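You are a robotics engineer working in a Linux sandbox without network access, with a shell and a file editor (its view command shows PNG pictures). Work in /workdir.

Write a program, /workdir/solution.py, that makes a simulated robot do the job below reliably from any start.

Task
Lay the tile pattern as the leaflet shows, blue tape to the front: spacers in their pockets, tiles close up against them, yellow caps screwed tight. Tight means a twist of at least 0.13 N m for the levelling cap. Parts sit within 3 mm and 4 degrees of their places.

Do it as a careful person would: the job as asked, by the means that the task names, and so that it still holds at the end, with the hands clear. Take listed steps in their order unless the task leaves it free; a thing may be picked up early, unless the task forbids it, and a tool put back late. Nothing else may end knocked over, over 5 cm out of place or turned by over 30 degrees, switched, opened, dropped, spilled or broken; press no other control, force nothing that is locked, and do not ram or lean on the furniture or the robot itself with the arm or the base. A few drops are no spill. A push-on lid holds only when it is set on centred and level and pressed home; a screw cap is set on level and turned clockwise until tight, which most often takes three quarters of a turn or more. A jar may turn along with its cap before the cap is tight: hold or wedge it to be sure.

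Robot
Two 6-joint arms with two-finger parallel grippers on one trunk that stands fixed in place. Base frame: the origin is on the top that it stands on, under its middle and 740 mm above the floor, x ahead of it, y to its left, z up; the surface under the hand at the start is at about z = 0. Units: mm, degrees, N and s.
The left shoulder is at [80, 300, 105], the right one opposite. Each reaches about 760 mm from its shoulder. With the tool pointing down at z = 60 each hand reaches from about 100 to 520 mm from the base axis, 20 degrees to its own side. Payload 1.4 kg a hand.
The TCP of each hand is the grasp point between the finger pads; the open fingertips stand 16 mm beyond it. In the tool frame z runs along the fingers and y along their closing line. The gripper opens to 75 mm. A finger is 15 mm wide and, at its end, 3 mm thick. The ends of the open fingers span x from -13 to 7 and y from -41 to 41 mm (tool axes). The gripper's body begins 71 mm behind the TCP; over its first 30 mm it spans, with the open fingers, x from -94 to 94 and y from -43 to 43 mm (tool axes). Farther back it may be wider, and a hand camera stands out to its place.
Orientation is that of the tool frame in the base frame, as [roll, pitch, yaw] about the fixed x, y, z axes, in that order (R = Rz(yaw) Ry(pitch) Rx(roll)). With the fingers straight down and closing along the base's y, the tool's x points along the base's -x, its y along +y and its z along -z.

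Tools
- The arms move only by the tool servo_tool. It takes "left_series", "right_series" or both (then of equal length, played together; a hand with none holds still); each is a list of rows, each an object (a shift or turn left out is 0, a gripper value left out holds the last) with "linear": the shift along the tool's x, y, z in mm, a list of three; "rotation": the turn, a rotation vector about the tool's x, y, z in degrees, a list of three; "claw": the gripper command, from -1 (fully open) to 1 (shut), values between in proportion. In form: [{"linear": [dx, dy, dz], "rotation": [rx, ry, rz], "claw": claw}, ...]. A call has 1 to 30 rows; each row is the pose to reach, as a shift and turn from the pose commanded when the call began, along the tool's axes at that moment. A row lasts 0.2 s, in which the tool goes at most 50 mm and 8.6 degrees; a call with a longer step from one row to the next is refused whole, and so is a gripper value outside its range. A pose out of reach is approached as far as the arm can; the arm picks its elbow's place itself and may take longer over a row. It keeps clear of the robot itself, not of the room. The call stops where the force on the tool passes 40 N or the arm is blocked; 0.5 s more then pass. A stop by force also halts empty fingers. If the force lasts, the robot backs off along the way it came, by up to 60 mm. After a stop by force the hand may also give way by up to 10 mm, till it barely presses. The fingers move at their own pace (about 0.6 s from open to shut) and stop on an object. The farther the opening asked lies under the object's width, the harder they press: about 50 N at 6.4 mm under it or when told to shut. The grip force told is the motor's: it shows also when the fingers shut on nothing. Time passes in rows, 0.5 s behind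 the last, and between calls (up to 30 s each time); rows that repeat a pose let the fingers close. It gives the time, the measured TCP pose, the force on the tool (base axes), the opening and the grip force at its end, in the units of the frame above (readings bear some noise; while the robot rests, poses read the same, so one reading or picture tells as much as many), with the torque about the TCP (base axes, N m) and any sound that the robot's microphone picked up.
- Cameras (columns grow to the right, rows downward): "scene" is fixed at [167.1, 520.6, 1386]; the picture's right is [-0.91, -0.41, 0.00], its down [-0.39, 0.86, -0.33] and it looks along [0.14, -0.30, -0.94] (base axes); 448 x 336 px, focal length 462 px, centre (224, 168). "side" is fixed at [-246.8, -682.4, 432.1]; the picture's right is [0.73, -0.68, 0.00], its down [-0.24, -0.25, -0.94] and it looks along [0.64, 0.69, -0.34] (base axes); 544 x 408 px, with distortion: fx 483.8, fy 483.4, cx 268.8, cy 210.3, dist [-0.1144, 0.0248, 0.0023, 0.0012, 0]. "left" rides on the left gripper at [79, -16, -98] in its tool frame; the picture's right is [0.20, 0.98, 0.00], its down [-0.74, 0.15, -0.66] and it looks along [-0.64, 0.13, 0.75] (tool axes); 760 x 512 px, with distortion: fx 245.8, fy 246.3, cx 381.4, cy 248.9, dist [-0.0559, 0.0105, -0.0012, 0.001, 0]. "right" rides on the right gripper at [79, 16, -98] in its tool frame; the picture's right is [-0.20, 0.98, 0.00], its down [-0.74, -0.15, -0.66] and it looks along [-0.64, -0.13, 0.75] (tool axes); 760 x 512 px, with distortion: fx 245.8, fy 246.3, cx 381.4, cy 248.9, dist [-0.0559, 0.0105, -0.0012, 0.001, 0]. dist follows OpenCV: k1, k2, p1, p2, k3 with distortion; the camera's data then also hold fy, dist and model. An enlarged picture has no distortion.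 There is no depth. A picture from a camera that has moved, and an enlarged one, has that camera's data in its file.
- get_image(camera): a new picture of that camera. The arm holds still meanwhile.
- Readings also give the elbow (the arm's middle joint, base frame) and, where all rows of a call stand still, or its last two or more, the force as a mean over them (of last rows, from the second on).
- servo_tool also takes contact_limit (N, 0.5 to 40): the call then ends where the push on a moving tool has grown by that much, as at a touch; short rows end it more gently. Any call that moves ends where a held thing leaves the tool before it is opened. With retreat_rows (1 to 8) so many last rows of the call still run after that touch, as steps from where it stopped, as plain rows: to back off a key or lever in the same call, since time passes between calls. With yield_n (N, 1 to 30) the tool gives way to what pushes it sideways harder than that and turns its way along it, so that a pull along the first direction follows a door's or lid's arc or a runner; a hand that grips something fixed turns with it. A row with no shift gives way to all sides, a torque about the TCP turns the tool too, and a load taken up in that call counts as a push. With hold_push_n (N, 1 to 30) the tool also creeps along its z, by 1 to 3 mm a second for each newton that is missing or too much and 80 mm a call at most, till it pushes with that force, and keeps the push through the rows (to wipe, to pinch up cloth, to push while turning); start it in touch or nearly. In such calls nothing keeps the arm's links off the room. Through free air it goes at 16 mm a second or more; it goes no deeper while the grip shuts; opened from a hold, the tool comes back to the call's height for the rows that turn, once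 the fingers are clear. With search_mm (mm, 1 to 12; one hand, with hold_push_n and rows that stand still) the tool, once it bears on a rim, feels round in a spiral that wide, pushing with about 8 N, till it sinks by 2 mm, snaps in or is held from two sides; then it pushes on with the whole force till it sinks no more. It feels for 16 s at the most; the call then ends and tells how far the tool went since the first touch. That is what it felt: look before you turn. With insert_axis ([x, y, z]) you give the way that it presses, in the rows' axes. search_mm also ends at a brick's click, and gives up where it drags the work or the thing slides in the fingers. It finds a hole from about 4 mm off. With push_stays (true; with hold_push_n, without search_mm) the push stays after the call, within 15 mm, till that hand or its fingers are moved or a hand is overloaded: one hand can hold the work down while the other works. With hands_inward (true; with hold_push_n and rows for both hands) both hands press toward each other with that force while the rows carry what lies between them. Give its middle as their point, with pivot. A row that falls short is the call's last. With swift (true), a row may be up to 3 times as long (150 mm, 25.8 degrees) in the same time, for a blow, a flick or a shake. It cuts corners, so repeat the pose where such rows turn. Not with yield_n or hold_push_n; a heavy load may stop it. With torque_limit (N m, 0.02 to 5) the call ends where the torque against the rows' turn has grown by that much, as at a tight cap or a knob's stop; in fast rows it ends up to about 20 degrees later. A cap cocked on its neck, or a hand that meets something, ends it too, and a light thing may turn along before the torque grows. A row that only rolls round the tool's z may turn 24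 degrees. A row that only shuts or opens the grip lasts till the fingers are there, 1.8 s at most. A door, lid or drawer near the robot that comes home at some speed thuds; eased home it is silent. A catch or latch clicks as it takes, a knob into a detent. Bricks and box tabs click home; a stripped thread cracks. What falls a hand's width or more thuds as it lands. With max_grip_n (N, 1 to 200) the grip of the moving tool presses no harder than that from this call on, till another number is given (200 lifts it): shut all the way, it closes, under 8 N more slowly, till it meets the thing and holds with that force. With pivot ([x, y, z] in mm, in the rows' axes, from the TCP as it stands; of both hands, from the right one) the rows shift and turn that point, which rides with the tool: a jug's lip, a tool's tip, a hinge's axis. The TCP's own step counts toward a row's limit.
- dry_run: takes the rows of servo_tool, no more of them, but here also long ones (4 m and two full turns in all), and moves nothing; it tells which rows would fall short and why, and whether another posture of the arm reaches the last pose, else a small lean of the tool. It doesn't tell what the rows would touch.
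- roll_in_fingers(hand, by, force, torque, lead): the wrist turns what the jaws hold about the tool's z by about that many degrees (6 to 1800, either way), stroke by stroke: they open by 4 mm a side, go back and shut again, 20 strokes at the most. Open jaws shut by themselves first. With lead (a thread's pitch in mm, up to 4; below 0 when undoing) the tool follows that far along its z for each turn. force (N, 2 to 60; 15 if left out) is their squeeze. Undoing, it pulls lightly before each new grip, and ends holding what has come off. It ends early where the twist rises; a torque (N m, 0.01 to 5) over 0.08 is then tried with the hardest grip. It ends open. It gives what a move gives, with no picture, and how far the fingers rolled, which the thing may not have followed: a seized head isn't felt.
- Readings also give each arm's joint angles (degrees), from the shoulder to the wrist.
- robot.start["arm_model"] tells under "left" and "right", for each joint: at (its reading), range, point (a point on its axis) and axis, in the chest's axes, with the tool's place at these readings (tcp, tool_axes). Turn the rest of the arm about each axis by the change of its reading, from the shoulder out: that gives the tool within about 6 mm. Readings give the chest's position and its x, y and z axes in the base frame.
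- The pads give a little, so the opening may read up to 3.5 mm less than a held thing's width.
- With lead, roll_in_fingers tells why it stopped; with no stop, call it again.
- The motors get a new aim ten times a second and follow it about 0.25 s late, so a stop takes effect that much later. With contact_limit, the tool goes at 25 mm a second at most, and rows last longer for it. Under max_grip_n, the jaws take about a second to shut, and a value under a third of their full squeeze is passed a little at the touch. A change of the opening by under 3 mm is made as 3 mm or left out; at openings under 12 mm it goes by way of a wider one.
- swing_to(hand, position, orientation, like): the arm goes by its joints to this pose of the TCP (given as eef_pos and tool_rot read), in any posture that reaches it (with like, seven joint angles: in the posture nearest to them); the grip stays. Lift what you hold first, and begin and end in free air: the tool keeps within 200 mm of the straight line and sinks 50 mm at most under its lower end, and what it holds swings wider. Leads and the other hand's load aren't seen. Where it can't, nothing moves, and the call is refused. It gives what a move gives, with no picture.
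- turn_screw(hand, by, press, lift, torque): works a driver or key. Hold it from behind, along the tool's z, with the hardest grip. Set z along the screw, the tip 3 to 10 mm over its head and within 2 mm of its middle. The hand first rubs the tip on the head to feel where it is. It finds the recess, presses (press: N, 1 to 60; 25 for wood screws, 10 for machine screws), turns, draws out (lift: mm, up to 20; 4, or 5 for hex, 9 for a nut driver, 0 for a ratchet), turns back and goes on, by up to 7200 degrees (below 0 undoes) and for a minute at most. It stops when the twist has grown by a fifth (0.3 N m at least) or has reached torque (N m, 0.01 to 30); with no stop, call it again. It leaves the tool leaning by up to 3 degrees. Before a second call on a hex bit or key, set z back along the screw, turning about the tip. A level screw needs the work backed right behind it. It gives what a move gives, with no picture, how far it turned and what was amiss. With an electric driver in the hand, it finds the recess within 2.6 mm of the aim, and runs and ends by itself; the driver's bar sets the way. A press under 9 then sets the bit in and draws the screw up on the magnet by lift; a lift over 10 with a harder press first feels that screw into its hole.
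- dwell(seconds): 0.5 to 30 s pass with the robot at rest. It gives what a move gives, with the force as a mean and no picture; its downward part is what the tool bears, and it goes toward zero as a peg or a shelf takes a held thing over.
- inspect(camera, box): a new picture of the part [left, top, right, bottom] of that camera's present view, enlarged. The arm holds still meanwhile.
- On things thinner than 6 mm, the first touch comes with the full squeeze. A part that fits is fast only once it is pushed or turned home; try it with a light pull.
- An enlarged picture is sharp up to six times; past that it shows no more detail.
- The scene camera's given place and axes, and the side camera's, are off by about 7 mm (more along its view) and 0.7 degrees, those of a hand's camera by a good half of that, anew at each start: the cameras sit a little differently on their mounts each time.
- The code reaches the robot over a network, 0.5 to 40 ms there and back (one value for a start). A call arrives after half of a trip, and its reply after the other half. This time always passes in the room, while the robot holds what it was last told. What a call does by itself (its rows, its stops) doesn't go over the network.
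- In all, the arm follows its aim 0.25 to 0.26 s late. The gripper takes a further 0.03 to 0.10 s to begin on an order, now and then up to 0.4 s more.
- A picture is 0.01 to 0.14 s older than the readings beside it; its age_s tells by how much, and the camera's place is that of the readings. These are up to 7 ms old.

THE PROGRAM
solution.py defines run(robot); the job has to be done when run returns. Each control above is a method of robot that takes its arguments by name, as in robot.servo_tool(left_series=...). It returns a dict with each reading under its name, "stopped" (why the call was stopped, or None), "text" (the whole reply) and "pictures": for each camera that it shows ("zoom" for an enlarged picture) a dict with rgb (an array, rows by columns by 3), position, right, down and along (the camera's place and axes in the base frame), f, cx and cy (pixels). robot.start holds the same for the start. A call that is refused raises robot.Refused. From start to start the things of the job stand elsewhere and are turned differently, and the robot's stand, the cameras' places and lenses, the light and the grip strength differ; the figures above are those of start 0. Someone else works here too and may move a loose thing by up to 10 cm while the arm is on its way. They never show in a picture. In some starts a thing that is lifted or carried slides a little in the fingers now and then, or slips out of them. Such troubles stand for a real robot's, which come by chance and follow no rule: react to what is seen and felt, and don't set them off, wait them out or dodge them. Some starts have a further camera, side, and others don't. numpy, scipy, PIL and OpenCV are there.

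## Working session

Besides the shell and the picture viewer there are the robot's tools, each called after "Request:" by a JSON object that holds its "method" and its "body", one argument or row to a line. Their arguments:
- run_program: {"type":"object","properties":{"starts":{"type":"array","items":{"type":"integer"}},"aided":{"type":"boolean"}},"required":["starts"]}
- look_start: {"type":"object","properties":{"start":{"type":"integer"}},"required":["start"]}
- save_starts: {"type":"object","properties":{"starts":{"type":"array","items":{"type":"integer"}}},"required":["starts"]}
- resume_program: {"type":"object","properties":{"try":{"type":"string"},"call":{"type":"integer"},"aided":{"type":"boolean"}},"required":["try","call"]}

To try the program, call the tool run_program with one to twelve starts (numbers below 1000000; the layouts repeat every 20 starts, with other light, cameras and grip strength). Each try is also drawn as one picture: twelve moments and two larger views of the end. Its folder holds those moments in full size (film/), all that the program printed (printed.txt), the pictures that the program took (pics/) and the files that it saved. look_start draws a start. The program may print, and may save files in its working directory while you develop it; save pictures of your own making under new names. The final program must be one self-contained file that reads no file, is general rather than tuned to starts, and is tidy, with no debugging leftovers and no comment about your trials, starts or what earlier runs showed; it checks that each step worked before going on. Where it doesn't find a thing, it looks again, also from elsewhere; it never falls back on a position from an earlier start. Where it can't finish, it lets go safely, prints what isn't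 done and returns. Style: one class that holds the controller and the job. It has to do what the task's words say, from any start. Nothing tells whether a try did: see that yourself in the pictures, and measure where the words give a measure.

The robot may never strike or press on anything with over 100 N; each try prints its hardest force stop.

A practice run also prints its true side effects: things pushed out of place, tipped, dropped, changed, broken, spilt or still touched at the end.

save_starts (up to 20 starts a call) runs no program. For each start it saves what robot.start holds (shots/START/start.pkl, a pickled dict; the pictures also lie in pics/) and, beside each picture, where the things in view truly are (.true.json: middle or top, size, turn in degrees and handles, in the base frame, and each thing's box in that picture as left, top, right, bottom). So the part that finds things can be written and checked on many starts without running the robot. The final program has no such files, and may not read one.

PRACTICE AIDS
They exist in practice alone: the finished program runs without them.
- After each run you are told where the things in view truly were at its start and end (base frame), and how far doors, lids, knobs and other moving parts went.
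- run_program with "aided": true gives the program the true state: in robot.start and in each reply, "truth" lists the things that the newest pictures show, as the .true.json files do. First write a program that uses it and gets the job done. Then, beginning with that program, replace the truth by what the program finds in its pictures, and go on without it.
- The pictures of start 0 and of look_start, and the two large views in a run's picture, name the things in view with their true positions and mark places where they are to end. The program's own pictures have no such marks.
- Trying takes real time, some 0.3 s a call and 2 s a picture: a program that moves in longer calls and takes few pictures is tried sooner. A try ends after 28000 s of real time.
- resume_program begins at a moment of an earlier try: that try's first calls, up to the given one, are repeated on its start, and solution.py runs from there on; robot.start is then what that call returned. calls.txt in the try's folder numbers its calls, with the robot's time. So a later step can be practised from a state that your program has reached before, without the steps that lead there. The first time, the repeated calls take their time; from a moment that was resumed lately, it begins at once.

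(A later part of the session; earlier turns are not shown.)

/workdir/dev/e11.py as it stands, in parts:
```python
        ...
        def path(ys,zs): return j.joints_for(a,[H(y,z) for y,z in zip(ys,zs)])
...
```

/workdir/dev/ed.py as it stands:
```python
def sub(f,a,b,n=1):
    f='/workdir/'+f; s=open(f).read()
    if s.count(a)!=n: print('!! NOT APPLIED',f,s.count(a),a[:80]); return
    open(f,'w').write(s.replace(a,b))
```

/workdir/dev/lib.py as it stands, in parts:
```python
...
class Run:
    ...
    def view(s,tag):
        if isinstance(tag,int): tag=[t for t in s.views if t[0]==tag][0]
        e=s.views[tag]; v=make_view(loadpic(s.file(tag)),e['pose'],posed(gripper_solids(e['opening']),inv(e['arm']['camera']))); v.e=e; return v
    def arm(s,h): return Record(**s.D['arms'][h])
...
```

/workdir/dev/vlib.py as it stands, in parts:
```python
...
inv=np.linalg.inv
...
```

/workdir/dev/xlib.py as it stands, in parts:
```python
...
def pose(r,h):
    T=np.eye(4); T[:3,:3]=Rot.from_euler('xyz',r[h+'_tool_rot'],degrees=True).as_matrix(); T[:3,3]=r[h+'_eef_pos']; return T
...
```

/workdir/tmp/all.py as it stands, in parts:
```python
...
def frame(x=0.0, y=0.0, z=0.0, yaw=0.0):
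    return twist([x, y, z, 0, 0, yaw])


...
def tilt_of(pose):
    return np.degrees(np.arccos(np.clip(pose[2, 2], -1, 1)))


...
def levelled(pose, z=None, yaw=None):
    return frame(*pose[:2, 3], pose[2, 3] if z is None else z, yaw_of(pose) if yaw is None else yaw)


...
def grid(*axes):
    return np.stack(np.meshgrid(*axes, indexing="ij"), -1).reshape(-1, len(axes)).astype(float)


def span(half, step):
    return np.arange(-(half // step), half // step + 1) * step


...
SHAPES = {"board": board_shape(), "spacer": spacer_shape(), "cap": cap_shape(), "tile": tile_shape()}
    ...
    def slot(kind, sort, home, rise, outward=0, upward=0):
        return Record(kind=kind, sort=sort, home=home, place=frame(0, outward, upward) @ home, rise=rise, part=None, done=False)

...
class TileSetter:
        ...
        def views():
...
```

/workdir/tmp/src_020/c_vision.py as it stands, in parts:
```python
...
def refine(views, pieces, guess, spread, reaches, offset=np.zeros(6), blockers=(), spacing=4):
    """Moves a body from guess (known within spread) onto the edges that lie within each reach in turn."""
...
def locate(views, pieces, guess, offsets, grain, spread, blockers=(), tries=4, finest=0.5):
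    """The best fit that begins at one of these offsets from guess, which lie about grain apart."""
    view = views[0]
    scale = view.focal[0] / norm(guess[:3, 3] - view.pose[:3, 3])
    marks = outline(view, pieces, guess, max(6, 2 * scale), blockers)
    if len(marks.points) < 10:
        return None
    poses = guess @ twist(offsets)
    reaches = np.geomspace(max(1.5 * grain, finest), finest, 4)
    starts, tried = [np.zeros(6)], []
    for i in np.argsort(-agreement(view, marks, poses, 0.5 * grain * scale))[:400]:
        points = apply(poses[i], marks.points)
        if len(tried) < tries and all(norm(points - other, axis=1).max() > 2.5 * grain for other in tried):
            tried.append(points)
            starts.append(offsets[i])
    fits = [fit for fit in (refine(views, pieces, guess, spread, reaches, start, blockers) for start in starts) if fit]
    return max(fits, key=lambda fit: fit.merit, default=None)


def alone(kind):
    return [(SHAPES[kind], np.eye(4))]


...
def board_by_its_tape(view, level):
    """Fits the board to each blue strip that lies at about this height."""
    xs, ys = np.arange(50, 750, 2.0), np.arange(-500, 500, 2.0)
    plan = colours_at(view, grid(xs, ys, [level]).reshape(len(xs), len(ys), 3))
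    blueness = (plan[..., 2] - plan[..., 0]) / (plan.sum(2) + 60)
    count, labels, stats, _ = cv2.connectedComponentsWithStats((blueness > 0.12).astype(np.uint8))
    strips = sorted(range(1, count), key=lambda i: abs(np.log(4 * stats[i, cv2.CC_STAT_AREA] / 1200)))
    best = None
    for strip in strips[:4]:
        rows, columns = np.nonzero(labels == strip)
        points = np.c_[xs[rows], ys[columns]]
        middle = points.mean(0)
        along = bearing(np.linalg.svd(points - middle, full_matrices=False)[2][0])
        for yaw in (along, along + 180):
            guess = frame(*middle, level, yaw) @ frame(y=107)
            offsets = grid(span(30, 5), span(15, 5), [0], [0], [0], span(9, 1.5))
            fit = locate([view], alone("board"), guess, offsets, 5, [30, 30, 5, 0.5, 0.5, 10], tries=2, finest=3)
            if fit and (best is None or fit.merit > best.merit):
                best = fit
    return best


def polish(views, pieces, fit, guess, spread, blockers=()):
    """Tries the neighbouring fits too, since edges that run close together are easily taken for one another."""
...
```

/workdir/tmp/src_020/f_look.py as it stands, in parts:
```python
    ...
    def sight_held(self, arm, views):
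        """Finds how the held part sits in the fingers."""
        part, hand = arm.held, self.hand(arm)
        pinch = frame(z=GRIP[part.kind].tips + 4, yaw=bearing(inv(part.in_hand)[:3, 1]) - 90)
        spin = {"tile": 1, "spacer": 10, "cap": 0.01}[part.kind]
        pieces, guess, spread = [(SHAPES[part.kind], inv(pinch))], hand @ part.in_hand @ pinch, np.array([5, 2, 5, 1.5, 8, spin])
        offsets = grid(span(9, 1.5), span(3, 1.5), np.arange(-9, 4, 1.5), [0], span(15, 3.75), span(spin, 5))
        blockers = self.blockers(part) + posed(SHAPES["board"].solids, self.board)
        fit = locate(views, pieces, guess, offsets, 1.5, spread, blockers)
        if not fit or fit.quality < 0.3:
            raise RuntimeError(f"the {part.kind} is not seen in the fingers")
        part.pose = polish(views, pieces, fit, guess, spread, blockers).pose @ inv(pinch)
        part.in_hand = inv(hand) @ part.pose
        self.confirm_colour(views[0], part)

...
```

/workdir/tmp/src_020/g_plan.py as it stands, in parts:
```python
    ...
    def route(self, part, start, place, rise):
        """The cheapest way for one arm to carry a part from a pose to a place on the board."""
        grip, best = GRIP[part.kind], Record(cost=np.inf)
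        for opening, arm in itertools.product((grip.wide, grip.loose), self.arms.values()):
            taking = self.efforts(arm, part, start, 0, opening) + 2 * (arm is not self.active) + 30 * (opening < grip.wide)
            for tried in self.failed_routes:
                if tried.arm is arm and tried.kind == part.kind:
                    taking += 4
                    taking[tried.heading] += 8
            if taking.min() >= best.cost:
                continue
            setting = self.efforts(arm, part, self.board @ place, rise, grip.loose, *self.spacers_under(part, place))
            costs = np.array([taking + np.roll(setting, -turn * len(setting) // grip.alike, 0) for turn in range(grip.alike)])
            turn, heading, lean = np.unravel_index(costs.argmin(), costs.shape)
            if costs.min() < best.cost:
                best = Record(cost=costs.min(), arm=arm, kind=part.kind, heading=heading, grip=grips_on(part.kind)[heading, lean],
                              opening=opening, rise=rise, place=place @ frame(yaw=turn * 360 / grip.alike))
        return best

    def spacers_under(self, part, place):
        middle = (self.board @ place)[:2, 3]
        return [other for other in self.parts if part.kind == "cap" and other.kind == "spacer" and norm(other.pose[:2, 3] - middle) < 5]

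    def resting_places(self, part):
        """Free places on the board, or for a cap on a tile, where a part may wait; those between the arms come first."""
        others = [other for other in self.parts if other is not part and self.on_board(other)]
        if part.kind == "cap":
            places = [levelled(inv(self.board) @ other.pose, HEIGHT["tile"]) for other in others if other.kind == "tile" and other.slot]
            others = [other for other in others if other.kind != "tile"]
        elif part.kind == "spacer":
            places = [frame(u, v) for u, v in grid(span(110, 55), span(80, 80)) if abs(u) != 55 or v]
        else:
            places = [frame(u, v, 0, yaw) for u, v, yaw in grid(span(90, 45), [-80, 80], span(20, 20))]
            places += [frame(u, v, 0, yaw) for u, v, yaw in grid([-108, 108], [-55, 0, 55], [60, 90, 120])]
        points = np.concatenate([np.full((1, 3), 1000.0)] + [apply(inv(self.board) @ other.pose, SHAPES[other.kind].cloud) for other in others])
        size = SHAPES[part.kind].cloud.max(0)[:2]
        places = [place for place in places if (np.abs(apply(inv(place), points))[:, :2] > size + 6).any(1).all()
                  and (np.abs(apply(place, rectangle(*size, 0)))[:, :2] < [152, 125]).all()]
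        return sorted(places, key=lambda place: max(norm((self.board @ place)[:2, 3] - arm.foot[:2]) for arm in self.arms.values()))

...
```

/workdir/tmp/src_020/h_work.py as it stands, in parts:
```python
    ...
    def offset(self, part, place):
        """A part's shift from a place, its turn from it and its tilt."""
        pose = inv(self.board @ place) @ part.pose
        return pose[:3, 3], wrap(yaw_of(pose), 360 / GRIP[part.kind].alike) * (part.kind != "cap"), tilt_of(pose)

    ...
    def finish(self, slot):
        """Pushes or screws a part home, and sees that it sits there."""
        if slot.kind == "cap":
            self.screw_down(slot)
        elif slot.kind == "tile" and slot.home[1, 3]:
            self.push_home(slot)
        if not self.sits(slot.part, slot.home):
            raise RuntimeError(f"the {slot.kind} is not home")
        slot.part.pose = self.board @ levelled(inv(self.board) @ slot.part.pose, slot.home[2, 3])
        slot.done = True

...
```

```bash
cd /workdir; cat dev/hb.py; cat dev/ed.py; cat dev/mock.py; cat dev/resume.sh; sed -n '41,80p' dev/lib.py
```

```text
import sys; sys.path.insert(0,'/workdir/dev')
from lib import *
out=[]
def cands(view,P,guess,offsets,grain,bl,tries,sep):
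    scale = view.focal[0] / norm(guess[:3, 3] - view.pose[:3, 3]); marks = outline(view, P, guess, max(6, 2 * scale), bl); poses = guess @ twist(offsets); st=[];tried=[]
    for i in np.argsort(-agreement(view, marks, poses, 0.5 * grain * scale))[:2000]:
        points = apply(poses[i], marks.points)
        if all(norm(points - other, axis=1).max() > sep * grain for other in tried): tried.append(points); st.append(offsets[i])
        if len(st)==tries: break
    return st
for d in sorted(glob.glob('/workdir/runs/019_*')+glob.glob('/workdir/runs/020_*'))[int(sys.argv[1])::2]:
    r=Run(d)
    for e in r.fits:
        if e['by']!='sight_held' or e['pieces'][0][0]!='tile': continue
        V=[r.view(t) for t in e['tags']]; P=[(SHAPES[k],T) for k,T in e['pieces']]; g,sp,bl=e['guess'],e['spread'],e['blockers']
        A=grid(span(9, 1.5), span(3, 1.5), np.arange(-9, 4, 1.5), [0], span(15, 3.75),[0]); B=A[A[:,4]==0]
        R={}
        for name,st in dict(zero=[np.zeros(6)],full=cands(V[0],P,g,A,1.5,bl,8,2.5),flat=cands(V[0],P,g,B,1.5,bl,6,1.5)).items():
            R[name]=[refine(V,P,g,sp,np.geomspace(2.25,.5,4),s,bl,8) for s in st]
        best=max((f for F in R.values() for f in F if f),key=lambda f:f.merit)
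        out.append(Record(run=d[-3:],n=e['tags'][0][0],R=R,old=e['fit']))
pickle.dump(out,open('/workdir/tmp/hb%s.pkl'%sys.argv[1],'wb'))
def sub(f,a,b,n=1):
    f='/workdir/'+f; s=open(f).read()
    if s.count(a)!=n: print('!! NOT APPLIED',f,s.count(a),a[:80]); return
    open(f,'w').write(s.replace(a,b))
# python3 dev/mock.py run call 'code' : runs code on a snapshot with an ideal robot and ideal vision (catches python errors)
import sys,pickle,base64,glob,os
os.chdir('/workdir')
src=''.join(open(f).read() for f in sorted(glob.glob('src/[a-y]_*.py')))+open('dev/harness.py').read()
exec(compile(src,'all','exec')); open('tmp/all.py','w').write(src)
D=pickle.load(open(glob.glob(f'runs/{sys.argv[1]}')[0]+'/log.pkl','rb')); n=int(sys.argv[2]) or max(D['snaps'])
class Mock:
    class Refused(Exception): pass
    def __init__(s): s.start={}; s.t=0
    def bind(s,j):
        s.j=j; s.cmd={h:a.command.copy() for h,a in j.arms.items()}; s.q={h:a.motors.copy() for h,a in j.arms.items()}; s.w={h:75. for h in j.arms}; s.c=dict(s.w); s.sag={h:a.sag.copy() for h,a in j.arms.items()}; j.reply=s.rep()
    def rep(s,**k):
        r=dict(t=s.t,stopped=None,text='',pictures={})
        for h,a in s.j.arms.items():
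            P=chain(a,s.q[h][None])[0][0]; q=np.zeros(7); q[JOINTS]=s.q[h]
            r.update({h+'_eef_pos':P[:3,3],h+'_tool_rot':Rotation.from_matrix(P[:3,:3]).as_euler('xyz',degrees=True),h+'_joint angles':q.round(1),h+'_gripper_width':s.w[h],h+'_ft_force':np.zeros(3),h+'_ft_torque':np.array([0,0,.25*(getattr(s,'grip',0)==40 and s.w[h]<30)]),h+'_grip_force':0})
        r.update(k); return r
    def servo_tool(s,**k):
        s.grip=k.get('max_grip_n',getattr(s,'grip',0))
        for h,a in s.j.arms.items():
            rows=k.get(h+'_series')
            if not rows: continue
            assert 1<=len(rows)<=30
            c0=s.cmd[h]; last=np.eye(4)
            for row in rows:
                T=twist(np.r_[row.get('linear',[0]*3),row.get('rotation',[0]*3)]); d=untwist(inv(last)@T); last=T
                pace=3 if k.get('swift') else 1; assert norm(d[:3])<=50*pace and (norm(d[3:])<=8.6*pace or norm(d[3:5])<1e-6 and norm(d[3:])<=24),d
                s.cmd[h]=c0@T; q,room=solve(a,s.cmd[h][None],s.q[h]+s.sag[h],chain); q=q[0]-s.sag[h]
                s.q[h]=np.clip(s.q[h],q-FRICTION,q+FRICTION); s.t+=.2
                if 'claw' in row: s.c[h]=(1-row['claw'])*37.5
            tcp=s.j.hand(a)[:3,3]; near=[GRIP[p.kind].width-1.5 for p in sorted(s.j.parts,key=lambda p:-p.pose[2,3]) if p is a.held or norm(p.pose[:2,3]-tcp[:2])<14 and tcp[2]-p.pose[2,3]<HEIGHT[p.kind]+16]
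            s.w[h]=max([s.c[h]]+near[:1])
        s.t+=.5; return s.rep()
    def pic(s): return dict(rgb=np.zeros((512,760,3)),f=246,cx=380,cy=256)
    def get_image(s,camera): return s.rep(pictures={camera:s.pic()})
    def inspect(s,camera,box): assert 0<=box[0]<box[2]<=760 and 0<=box[1]<box[3]<=512,box; return s.rep(pictures={'zoom':s.pic()})
    def dwell(s,seconds): s.t+=seconds; return s.rep()
    def roll_in_fingers(s,**k): s.t+=10; return s.rep(text='tight')
def _locate(views,pieces,guess,offsets,grain,spread,blockers=(),**k):
    assert np.asarray(offsets).shape[1]==6 and len(spread)==6
    return Record(pose=guess,offset=np.zeros(6),quality=.8,seen=100,doubt=np.ones(6)*.1,merit=3)
def polish(views,pieces,fit,*a,**k): return fit
def glaze_hues(v,p): return np.array([1,-1.])
m=Mock(); j=start_dev(m,Dev,base64.b64encode(D['snaps'][n]),n); m.bind(j)
if not hasattr(j,'stock_known'):
    j.stock_known=True; j.failed_routes=[]; old=j.steps; j.steps=leaflet_steps()
    for a,b in zip(sum(old,[]),sum(j.steps,[])):
        if a.part: b.part=a.part; b.done=True; a.part.slot=b
    for a in j.arms.values(): a.fingers_found=True
try: exec(sys.argv[3])
finally:
    if len(sys.argv)>4: print(''.join('[%d %.0fs] %s\n' % (e['n'], e['t'], e['text']) for e in LOG if e['kind'] == 'note' and sys.argv[4] in e['text']))
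    print('end t %.0f calls %d cpu %.0f'%(m.t,j.robot.n,time.process_time()))
# sh dev/resume.sh run call dev/eN.py : solution.py with the snapshot of that call embedded as SNAP, SNAPN
cd /workdir; python3 - "$1" "$2" <<'P'
import sys,pickle,base64
D=pickle.load(open(f'runs/{sys.argv[1]}/log.pkl','rb')); n=int(sys.argv[2]); print('snaps',sorted(D['snaps']))
open('tmp/snap.py','w').write('SNAP=%r\nSNAPN=%d\n'%(base64.b64encode(D['snaps'][n]).decode(),n))
P
sh dev/build.sh tmp/snap.py "$3"; ls -la solution.py
class Run:
    def __init__(s,d):
        s.d=d if os.path.isdir(d) else glob.glob(f'/workdir/runs/{d}')[0]; s.D=pickle.load(open(s.d+'/log.pkl','rb')); s.log=s.D['log']
        s.views={e['tag']:e for e in s.log if e['kind']=='view'}; s.fits=[e for e in s.log if e['kind']=='fit']
        fs=sorted(glob.glob(s.d+'/pics/*.png'),key=lambda f:int(os.path.basename(f).split('_')[0])); tags=s.D.get('pics') or list(s.views); s.files=dict(zip(tags[::-1],fs[::-1]))
    def file(s,tag): return s.files[tag]
    def view(s,tag):
        if isinstance(tag,int): tag=[t for t in s.views if t[0]==tag][0]
        e=s.views[tag]; v=make_view(loadpic(s.file(tag)),e['pose'],posed(gripper_solids(e['opening']),inv(e['arm']['camera']))); v.e=e; return v
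    def arm(s,h): return Record(**s.D['arms'][h])
    def draw(s,e,i=0,sc=1):
        v=s.view(e['tags'][i]); P=[(SHAPES[n] if n!='other' else finger_shape(v.e['opening']),T) for n,T in e['pieces']]
        if e['pieces'][0][0]=='other': v.solids=[]
        im=overlay(v,[(P,e['fit']['pose'] if e['fit'] else e['guess'],e['blockers'])],sc)
        cv2.putText(im,'%d %s q%.2f'%(e['tags'][i][0],e['by'],e['fit']['quality'] if e['fit'] else -1),(5,20),0,.6,(255,0,0),2); return im
    def fitline(s,e):
        f=e['fit']; return '%s %s %s '%([t[0] for t in e['tags']],e['by'],e['pieces'][0][0])+('q%.2f n%d off %s cpu %.1f'%(f['quality'],f['seen'],f['offset'],e['cpu']) if f else 'None')
```

```bash
cd /workdir; cat > tmp/e.py <<'E'
import sys; sys.path.insert(0,'/workdir/dev')
from ed import sub
# 1 neighbours
sub('src/g_plan.py','''    def spacers_under(self, part, place):
        middle = (self.board @ place)[:2, 3]
        return [other for other in self.parts if part.kind == "cap" and other.kind == "spacer" and norm(other.pose[:2, 3] - middle) < 5]
''','''    def neighbours(self, part, place):
        """What a part at this place is meant to lie close to: the laid tiles, or the spacer under a cap."""
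        if part.kind == "tile":
            return [other for other in self.parts if other.kind == "tile" and other.slot]
        middle = (self.board @ place)[:2, 3]
        return [other for other in self.parts if part.kind == "cap" and other.kind == "spacer" and norm(other.pose[:2, 3] - middle) < 5]
''')
sub('src/g_plan.py','self.spacers_under(','self.neighbours(',2)
sub('src/g_plan.py','[:, :2] > size + 6).any(1)','[:, :2] > size + [6, 9]).any(1)')
sub('src/h_work.py','''        slot.part.pose = self.board @ levelled(inv(self.board) @ slot.part.pose, slot.home[2, 3])
''','''        shift, turn, _ = self.offset(slot.part, slot.home)
        slot.part.pose = self.board @ slot.home @ frame(*shift[:2] / 2, 0, turn / 2)
''')
# 2 held fit
sub('src/f_look.py','''        fit = locate(views, pieces, guess, offsets, 1.5, spread, blockers)
        if not fit or fit.quality < 0.3:
''','''        searches = ((offsets[offsets[:, 4] == 0], 1), (offsets, 1.5))
        fit = best_of(locate(views, pieces, guess, starts, grain, spread, blockers, tries=3) for starts, grain in searches)
        if not fit or fit.quality < 0.3:
''')
sub('src/c_vision.py','''    fits = [fit for fit in (refine(views, pieces, guess, spread, reaches, start, blockers) for start in starts) if fit]
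    return max(fits, key=lambda fit: fit.merit, default=None)
''','''    return best_of(refine(views, pieces, guess, spread, reaches, start, blockers) for start in starts)


def best_of(fits):
    return max(filter(None, fits), key=lambda fit: fit.merit, default=None)
''')
sub('src/c_vision.py','''    best = None
    for strip in strips[:4]:''','''    fits = []
    for strip in strips[:4]:''')
sub('src/c_vision.py','''            fit = locate([view], alone("board"), guess, offsets, 5, [30, 30, 5, 0.5, 0.5, 10], tries=2, finest=3)
            if fit and (best is None or fit.merit > best.merit):
                best = fit
    return best
''','''            fits.append(locate([view], alone("board"), guess, offsets, 5, [30, 30, 5, 0.5, 0.5, 10], tries=2, finest=3))
    return best_of(fits)
''')
E
python3 tmp/e.py; cat > dev/hb2.py <<'E'
import sys; sys.path.insert(0,'/workdir/dev')
from lib import *
k=int(sys.argv[1]); old=pickle.load(open('/workdir/tmp/hb%d.pkl'%k,'rb')); O={(o.run,o.n):o for o in old}; bad=0;n=0
for d in sorted(glob.glob('/workdir/runs/019_*')+glob.glob('/workdir/runs/020_*'))[k::2]:
    r=Run(d)
    for e in r.fits:
        if e['by']!='sight_held' or e['pieces'][0][0]!='tile' or (d[-3:],e['tags'][0][0]) not in O: continue
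        V=[r.view(t) for t in e['tags']]; P=[(SHAPES[k],T) for k,T in e['pieces']]; g,sp,bl=e['guess'],e['spread'],e['blockers']
        A=grid(span(9, 1.5), span(3, 1.5), np.arange(-9, 4, 1.5), [0], span(15, 3.75),[0])
        f=best_of(locate(V,P,g,s,gr,sp,bl,tries=3) for s,gr in((A[A[:,4]==0],1),(A,1.5))); f=polish(V,P,f,g,sp,bl)
        b=best_of(x for F in O[d[-3:],e['tags'][0][0]].R.values() for x in F); b=polish(V,P,b,g,sp,bl); n+=1
        if np.abs(f.offset-b.offset).max()>1: print(d[-3:],e['tags'][0][0],'new',f.offset.round(1),'%.2f'%f.merit,'ref',b.offset.round(1),'%.2f'%b.merit)
print('n',n)
E
(python3 dev/hb2.py 0 > tmp/h0.txt 2>&1 &) ; python3 dev/hb2.py 1; sleep 20; cat tmp/h0.txt
```

```text
n 46
n 56
```

```bash
cd /workdir; cat tmp/q.py; python3 tmp/q.py '020_*'; grep -n "^\[1[3-6][0-9] " runs/020_start202/notes.txt | cut -c1-200
```

```text
import sys; sys.path.insert(0,'dev')
from lib import *
for d in sorted(glob.glob('runs/'+sys.argv[1])):
    r=Run(d); F=[e for e in r.fits if e['by']=='sight_board']; G={}
    for e in F: G.setdefault(e['tags'][0][0],[]).append(e)
    print(d,len(G),'wide',sum(len(g)>1 for g in G.values()))
    for n,g in G.items():
        if g[0]['fit']['quality']<.42: print('  ',n,' | '.join('q%.2f %s'%(e['fit']['quality'],e['fit']['offset'].round(1).tolist()) for e in g))
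runs/020_start202 40 wide 17
   154 q0.20 [6.0, -6.6, -3.0, 0.5, -0.5, -0.7] | q0.25 [5.7, -11.2, -4.1, 0.9, -0.1, -1.7] | q0.23 [14.1, -12.1, -3.9, -0.1, -0.8, -2.8]
   219 q0.40 [0.7, -1.6, -0.4, 0.1, 0.0, -0.3] | q0.41 [0.7, -1.6, -0.5, 0.1, 0.0, -0.3]
   322 q0.40 [2.1, -1.0, -1.1, -0.3, 0.4, -0.3] | q0.39 [2.1, -1.0, -1.0, -0.3, 0.4, -0.3]
runs/020_start204 53 wide 7
runs/020_start206 54 wide 7
runs/020_start208 58 wide 12
runs/020_start212 56 wide 20
runs/020_start216 53 wide 9
47:[133 265s]   check q 0.75 0.79 -51.9 -27.2 -3.5 -0.2 0.1 90.0
48:[133 265s]   done 0.1 -0.2 -0.0 0.0 0.0
49:[133 265s] bring spacer 411.9 -291.4 right cost 31 lean 20 to -52.0 27.0 -4.0 
50:[136 273s]   aim x1 0.8 -1.1 1.3 -0.1 0.2 0.1
51:[137 274s]   took; seen off 0.3 -0.1 -0.7 -0.1 0.0 -0.1 width 6.4
52:[140 279s]   sight q 0.42 0.74 inhand 0.0 0.8 0.1 0.3 0.3 0.1 | board 4.7 -3.3 -4.7 -1.5 1.1 1.2 | off 5.8 7.2 17.9 -0.4 -1.4 -1.1 | F 2.0 2.0 1.6
53:[144 288s]   aim x4 -0.5 -0.2 -2.1 0.2 -0.2 0.1
54:[150 293s]   sight q 0.52 0.75 inhand -0.0 -0.0 0.0 -0.0 0.1 -0.0 | board -4.6 3.4 4.8 1.4 -1.1 -1.1 | off -5.1 -4.1 4.7 0.4 -0.6 0.8 | F -2.0 -2.4 -1.6
55:[151 296s]   lower (7, -4, 6.4) calls 7 -1.0 -0.1 0.6 0.3 -0.4 -0.3 F 1.9 2.3 3.7
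56:[155 298s] SETBACK the board is not where it was
57:[156 304s] bring spacer 415.4 93.7 left cost 2 lean 0 to -52.0 27.0 -4.0 
58:[160 314s]   aim x1 1.4 1.1 -0.4 0.2 0.2 0.1
59:[161 315s]   took; seen off -1.0 -0.9 1.5 -0.1 0.3 0.2 width 6.2
60:[164 318s]   sight q 0.45 0.70 inhand 0.5 0.4 0.8 0.7 -0.6 0.1 | board 0.5 -1.4 1.5 -0.1 -0.2 -0.1 | off -1.3 1.8 12.3 0.7 -0.4 -0.0 | F -0.8 -0.7 0.6
61:[165 322s]   aim x1 0.5 -0.6 -0.4 0.2 -0.1 -0.1
62:[166 323s]   lower (7, -4, 6.4) calls 1 0.1 -0.7 0.6 -0.1 -0.3 0.1 F 1.6 -1.9 5.2
```

```bash
cd /workdir; cat > tmp/t.py <<'E'
import sys; sys.path.insert(0,'dev')
from lib import *
r=Run('020_start202')
for n in (139,149,154,219,322):
    e=[e for e in r.fits if e['by']=='sight_board' and e['tags'][0][0]==n][0]
    V=[r.view(t) for t in e['tags']]; P=[(SHAPES[k],T) for k,T in e['pieces']]; g,bl=e['guess'],e['blockers']
    v=V[0].e; a=r.arm(v['arm']['name']); print(n,'motors',v['arm']['motors'].round(1))
    for reach,grain,lift,tilt,tr in ((6,2,4,1,2),(24,3,4,1,2),(24,3,12,2,4),(24,4,12,2,4),(110,6,12,2,4),(110,7,14,2,4)):
        t=time.process_time()
        offsets = grid(span(reach, grain), span(reach, grain), span(lift, max(3,grain)), [0], [0], span(reach / 5, grain / 2))
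        f=locate(V,P,g,offsets,grain,[reach,reach,lift,tilt,tilt,reach/4],bl,tries=tr,finest=.7)
        print('  ',reach,grain,lift,len(offsets),'q%.2f'%f.quality,f.offset.round(1),'%.1fs'%(time.process_time()-t))
E
python3 tmp/t.py
```

```text
139 motors [48.1 58.8 28.4 77.  90.6 -1.4]
   6 2 4 441 q0.42 [ 4.7 -3.3 -4.7 -1.5  1.1  1.2] 0.6s
   24 3 4 6069 q0.42 [ 4.7 -3.3 -4.7 -1.5  1.2  1.2] 1.1s
   24 3 12 18207 q0.49 [ 3.1 -2.6 -6.1 -0.4 -1.  -0.2] 2.5s
   24 4 12 5915 q0.49 [ 3.7 -3.2 -5.2 -0.5 -1.2 -0.3] 1.5s
   110 6 12 102675 q0.49 [ 3.7 -3.2 -5.2 -0.5 -1.2 -0.3] 10.4s
   110 7 14 62465 q0.49 [ 3.7 -3.2 -5.2 -0.5 -1.2 -0.3] 6.5s
149 motors [48.4 51.5 44.1 68.2 91.1 -2. ]
   6 2 4 441 q0.52 [-4.6  3.4  4.8  1.4 -1.1 -1.1] 0.6s
   24 3 4 6069 q0.52 [-4.6  3.4  4.8  1.5 -1.1 -1.1] 1.1s
   24 3 12 18207 q0.52 [-4.6  3.4  4.8  1.5 -1.1 -1.1] 2.9s
   24 4 12 5915 q0.52 [-4.6  3.4  4.8  1.5 -1.1 -1.1] 1.5s
   110 6 12 102675 q0.53 [-4.6  3.3  4.8  1.3 -1.  -1.2] 11.3s
   110 7 14 62465 q0.52 [-4.6  3.4  4.8  1.5 -1.1 -1.1] 6.6s
154 motors [47.8 59.6 24.2 83.2 91.3 -1.6]
   6 2 4 441 q0.20 [ 6.  -6.6 -3.   0.5 -0.5 -0.7] 0.5s
   24 3 4 6069 q0.25 [  5.7 -11.2  -4.1   0.9  -0.1  -1.7] 1.0s
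   24 3 12 18207 q0.36 [  9.5  -8.3 -11.   -1.9   0.1   0.7] 2.2s
   24 4 12 5915 q0.36 [  9.5  -8.3 -10.9  -1.8   0.    0.7] 1.3s
   110 6 12 102675 q0.33 [  9.4  -7.9 -12.3  -0.9   0.    0.8] 9.3s
   110 7 14 62465 q0.36 [  9.5  -8.2 -11.   -1.9   0.1   0.7] 6.8s
219 motors [ 40.2  35.8  70.9  72.9  83.4 -49.7]
   6 2 4 441 q0.40 [ 0.7 -1.6 -0.4  0.1  0.  -0.3] 1.0s
   24 3 4 6069 q0.41 [ 0.7 -1.6 -0.5  0.1  0.  -0.3] 1.6s
   24 3 12 18207 q0.42 [ 0.8 -1.7 -0.5  0.1 -0.1 -0.3] 3.6s
   24 4 12 5915 q0.40 [ 0.8 -1.6 -0.5  0.1 -0.  -0.3] 2.2s
   110 6 12 102675 q0.38 [ 0.6 -1.5 -0.3  0.1  0.1 -0.4] 11.4s
   110 7 14 62465 q0.38 [ 0.6 -1.5 -0.3  0.1  0.1 -0.4] 7.0s
322 motors [ 30.8  54.8  36.1  85.2  75.6 -58.1]
   6 2 4 441 q0.40 [ 2.1 -1.  -1.1 -0.3  0.4 -0.3] 1.3s
   24 3 4 6069 q0.39 [ 2.1 -1.  -1.  -0.3  0.4 -0.3] 2.1s
   24 3 12 18207 q0.42 [ 1.7 -0.3  0.1  0.1  0.2 -0.1] 4.3s
   24 4 12 5915 q0.42 [ 1.7 -0.3  0.1  0.1  0.2 -0.1] 3.2s
   110 6 12 102675 q0.40 [ 2.  -1.  -1.  -0.3  0.4 -0.3] 16.6s
   110 7 14 62465 q0.39 [ 2.  -0.9 -0.9 -0.3  0.5 -0.3] 11.4s
```

```bash
cd /workdir; cat > tmp/t.py <<'E'
import sys; sys.path.insert(0,'dev')
from lib import *
rows=[]
for d in sorted(glob.glob('runs/019_*')+glob.glob('runs/020_*')):
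    r=Run(d); G={}
    for e in r.fits:
        if e['by']=='sight_board' and e['fit']: G.setdefault(e['tags'][0],[]).append(e)
    B=[(t,max(g,key=lambda e:e['fit']['quality'])['fit']) for t,g in G.items()]
    B0=np.median([f['pose'][:3,3] for t,f in B],0)
    for t,f in B:
        a=r.views[t]['arm']; rows.append((d[-3:],t[0],a['name'],a['motors'],f['pose'][:3,3]-B0,tilt_of(f['pose']),f['quality']))
E=np.array([x[3][2] for x in rows]); D=np.array([np.r_[x[4],x[5]] for x in rows])
for lo,hi in((0,28),(28,34),(34,40),(40,50),(50,70),(70,90),(90,140)):
    m=(E>=lo)&(E<hi); print(lo,hi,m.sum(),'mean',D[m].mean(0).round(1),'sd',D[m].std(0).round(1))
for x in rows:
    if x[3][2]<36 or norm(x[4])>6: print(*x[:3],x[3].round(0),x[4].round(1),'%.1f q%.2f'%x[5:])
E
python3 tmp/t.py
```

```text
0 28 3 mean [-4.  -2.1 -2.3  0.3] sd [4.4 2.7 2.  0.2]
28 34 8 mean [-0.4 -0.8 -1.1  0.5] sd [1.  1.6 1.9 0.6]
34 40 31 mean [ 0.3 -0.4 -0.1  0.2] sd [0.9 0.7 0.9 0.1]
40 50 80 mean [ 0.2 -0.2  0.1  0.2] sd [1.  0.7 0.9 0.1]
50 70 165 mean [-0.1  0.2  0.   0.3] sd [1.  0.8 0.7 0.2]
70 90 172 mean [-0.1  0.1  0.   0.3] sd [0.8 0.7 0.6 0.2]
90 140 138 mean [ 0.  -0.1  0.2  0.4] sd [0.8 0.7 0.9 0.3]
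100 131 right [49. 53. 34. 75. 91.  5.] [-0.3 -0.4 -0.7] 0.2 q0.55
100 649 right [49. 52. 35. 74. 92.  5.] [-0.4 -0.5 -0.1] 0.2 q0.52
100 656 right [49. 54. 29. 78. 91.  5.] [-0.1  0.  -0.1] 0.1 q0.52
101 222 left [ 69.  55.  34.  80.  86. -24.] [-1.1 -1.1 -0.8] 0.4 q0.54
103 374 right [ 36.  55.  36.  80.  74. -50.] [ 0.2 -1.3 -1.3] 0.2 q0.64
103 383 right [ 37.  55.  36.  79.  74. -49.] [ 0.4 -1.1 -1.5] 0.2 q0.63
202 132 right [53. 52. 35. 83. 99. 32.] [ 0.9 -0.1 -1. ] 0.3 q0.75
202 139 right [48. 59. 28. 77. 91. -1.] [-2.4 -4.8 -5.8] 2.0 q0.42
202 154 right [48. 60. 24. 83. 91. -2.] [-10.2  -5.9  -5. ] 0.6 q0.25
204 119 right [59. 52. 34. 70. 95. 15.] [0.4 0.4 1.5] 0.3 q0.59
204 592 right [59. 51. 35. 70. 91.  1.] [1.5 0.5 1.2] 0.2 q0.52
204 601 right [58. 53. 32. 72. 90.  1.] [1.5 1.  1.1] 0.2 q0.48
206 169 right [ 51.  54.  30.  76. 100.  32.] [-0.6  0.2 -1.1] 0.2 q0.62
208 120 right [60. 56. 28. 85. 92. 29.] [-0.8  0.2 -0.4] 0.2 q0.59
208 135 right [54. 55. 30. 76. 84. -2.] [-0.4 -0.3 -0.6] 0.2 q0.56
212 145 right [54. 58. 25. 80. 88.  3.] [-1.  -0.5 -1.3] 0.1 q0.63
216 627 right [51. 53. 34. 79. 88.  1.] [-0.  -0.7 -0.7] 0.4 q0.54
```

```bash
cd /workdir; grep -n "^\[3[2-9][0-9] " runs/019_start100/notes.txt | cut -c1-170 | head -40; grep "^\[\(9[0-9]\|1[01][0-9]\|12[0-9]\) " runs/020_start216/notes.txt | cut -c1-190
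```

```text
125:[323 595s]   check q 0.50 0.77 -104.0 -55.6 0.4 0.1 0.3 -0.4
126:[325 600s]   aim x1 -0.0 0.2 -0.4 -0.3 -0.4 0.4
127:[329 603s]   check q 0.56 0.74 -104.2 -54.2 0.3 0.2 0.2 -0.0
128:[329 603s]   done -0.2 -0.2 0.0 -0.0 0.0
129:[329 603s] bring cream 373.2 -207.0 right cost 12 lean 0 to 104.0 -59.0 0.0 
130:[333 617s]   aim x1 -0.6 -0.5 1.0 0.2 -0.0 -0.1
131:[334 618s]   took; seen off -0.3 -0.8 -0.4 0.8 0.6 -0.2 width 49.1
132:[335 620s] SETBACK stopped in row 5 (right hand): the held thing left the tool; the commanded pose is now the measured one
133:[337 625s] survey right 375.0 -209.4 0 17 missing []
134:[337 625s] bring cream 374.9 -207.2 right cost 14 lean 0 to 104.0 -59.0 0.0 
135:[340 634s]   aim x1 0.4 -0.7 -0.4 0.0 -0.2 -0.2
136:[341 636s]   took; seen off -0.2 -0.8 -0.3 -0.3 0.7 -0.4 width 49.1
137:[344 639s]   sight q 0.61 0.74 inhand 0.5 0.1 0.2 -0.3 0.1 0.2 | board -0.2 0.6 0.7 -0.3 -0.3 0.3 | off 1.1 1.1 13.8 -0.4 0.2 -0.0 | F -0.4 -0.4 0.0
138:[345 643s]   aim x1 0.6 -0.6 0.7 -0.1 0.0 -0.2
139:[346 644s]   lower (13, -4, 6.4) calls 1 0.2 -0.9 -0.6 0.0 -0.0 0.1 F -0.1 0.7 5.3
140:[350 647s]   check q 0.60 0.72 104.3 -58.3 -0.2 0.1 0.1 -179.9
141:[352 652s]   aim x1 0.6 0.1 -1.1 -0.1 -0.2 0.0
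142:[356 655s]   check q 0.61 0.63 104.4 -56.3 0.2 -0.0 0.3 -179.8
143:[358 660s]   aim x1 -0.2 -0.1 -0.7 0.2 -0.2 -0.2
144:[362 663s]   check q 0.60 0.67 104.5 -54.3 0.1 -0.1 -0.3 179.8
145:[362 663s]   done 0.5 -0.3 0.0 -0.2 0.0
146:[362 663s] bring green 267.7 -210.3 right cost 14 lean 4 to 0.0 -59.0 0.0 
147:[366 676s]   aim x1 -0.5 -0.4 -0.3 0.1 0.2 0.0
148:[367 678s]   took; seen off 2.1 -1.6 0.4 -0.5 0.2 -0.0 width 49.1
149:[368 680s] SETBACK stopped in row 7 (right hand): the held thing left the tool; the commanded pose is now the measured one
150:[370 685s] survey right 271.1 -202.3 0 17 missing []
151:[370 685s] bring green 267.8 -210.1 right cost 18 lean 4 to 0.0 -59.0 0.0 
152:[373 694s]   aim x1 -0.2 -0.9 -0.2 0.1 0.1 -0.2
153:[374 696s]   took; seen off -0.3 -2.0 -0.2 -1.1 -0.1 -0.5 width 49.1
154:[377 700s]   sight q 0.54 0.53 inhand 2.3 -0.1 5.8 -0.9 -10.0 -0.0 | board -0.3 0.7 0.8 0.4 0.5 -0.1 | off 1.8 0.7 23.1 -0.5 -9.4 -0.2 | F 1.3 1.6 -0.6
155:[377 700s] SETBACK a pose is out of reach
156:[382 714s] survey left 309.9 48.2 0 17 missing []
157:[382 714s] bring green 310.5 46.2 left cost 50 lean 0 to 0.0 -59.0 0.0 
158:[385 721s]   aim x1 0.5 -1.1 0.7 0.1 0.2 0.3
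159:[386 723s]   took; seen off 0.6 1.9 1.3 -0.3 -0.6 -0.0 width 49.1
160:[389 725s]   sight q 0.58 0.79 inhand 0.5 0.1 0.4 0.0 -0.2 -0.2 | board 0.0 -1.2 0.2 -0.1 -0.3 -0.1 | off 0.2 -0.9 15.0 -0.2 -0.9 0.0 | F 0.9 -0.9 0.0
161:[391 731s]   aim x2 -0.3 -0.8 0.7 0.1 0.1 0.2
162:[392 733s]   lower (13, -4, 6.4) calls 1 -0.4 -0.7 -0.1 0.0 -0.0 -0.2 F -0.4 -0.5 4.0
163:[396 735s]   check q 0.59 0.76 0.3 -58.5 -0.2 0.1 -0.1 179.8
164:[399 742s]   aim x2 -0.3 0.0 -1.5 -0.2 -0.2 0.2
[91 181s]   check q 0.62 0.69 -52.0 27.6 -3.5 0.0 -0.0 0.2
[91 181s]   done -0.0 0.6 0.0 0.2 0.0
[91 181s] bring spacer 252.5 -306.6 right cost 0 lean 0 to 52.0 27.0 -4.0 
[94 190s]   aim x1 0.6 -0.2 -0.3 0.0 0.1 -0.1
[95 191s]   took; seen off 1.4 -2.5 -2.6 -0.2 -0.0 -0.3 width 6.3
[98 197s]   sight q 0.63 0.45 inhand -1.2 -1.1 3.0 1.2 1.0 0.5 | board 1.1 0.4 0.3 0.0 -0.1 0.4 | off -1.8 -1.5 14.2 1.5 1.2 0.4 | F 1.4 2.4 0.1
[99 200s]   aim x1 0.1 -0.8 -0.3 0.3 0.0 -0.0
[105 205s]   sight q 0.54 0.47 inhand -0.1 0.2 0.0 0.3 0.5 0.1 | board -0.3 0.4 -0.6 0.2 0.1 -0.0 | off -1.8 -4.1 7.9 -0.4 1.1 0.2 | F -3.1 -5.1 -2.1
[113 214s]   sight q 0.55 0.50 inhand 1.2 2.1 -2.9 -0.8 -1.2 -0.2 | board 0.8 0.7 0.5 -0.1 0.0 0.1 | off -0.7 -0.9 3.4 -1.4 -0.9 -0.4 | F -1.9 -4.2 -1.6
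[118 222s]   lower (7, -4, 6.4) calls 19 0.6 -0.4 0.8 -0.3 -0.3 0.0 F 0.4 1.8 5.4
[122 225s]   check q 0.59 0.62 51.7 27.0 -3.1 -0.1 0.0 -0.0
[122 225s]   done -0.3 0.0 0.0 -0.0 0.0
[122 225s] bring spacer 331.6 -306.2 right cost 12 lean 0 to 52.0 -27.0 -4.0 
[126 235s]   aim x2 0.4 -1.6 -0.6 0.0 -0.2 -0.3
[127 236s]   took; seen off 1.5 -2.6 -1.9 -0.3 -0.1 -0.2 width 6.0
```

```bash
cd /workdir; cat dev/show.py; python3 dev/show.py 020_start216 96 113 sight_held 2
```

```text
# python3 dev/show.py run n0 n1 [by-filter] [cols] : draws fits whose last picture is in calls n0..n1
import sys; sys.path.insert(0,'/workdir/dev')
from lib import *
r=Run(sys.argv[1]); n0,n1=int(sys.argv[2]),int(sys.argv[3]); by=sys.argv[4] if len(sys.argv)>4 else ''
ims=[]
for e in r.fits:
    if n0<=e['tags'][-1][0]<=n1 and (not by or any(b in e['by'] for b in by.split(','))):
        print(r.fitline(e))
        for i in range(len(e['tags'])): ims.append(r.draw(e,i))
cols=int(sys.argv[5]) if len(sys.argv)>5 else 2
mont(ims[:12],cols,w=760 if cols<3 else 600)
[98] sight_held spacer q0.45 n279 off [-1.74  0.28  2.81  1.28 -1.28  0.59] cpu 0.6
[105] sight_held spacer q0.47 n294 off [ 0.14 -0.1   0.14  0.44  0.15 -0.11] cpu 0.6
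[113] sight_held spacer q0.50 n287 off [ 0.56 -0.39 -2.38 -0.37 -2.91  0.38] cpu 0.6
```

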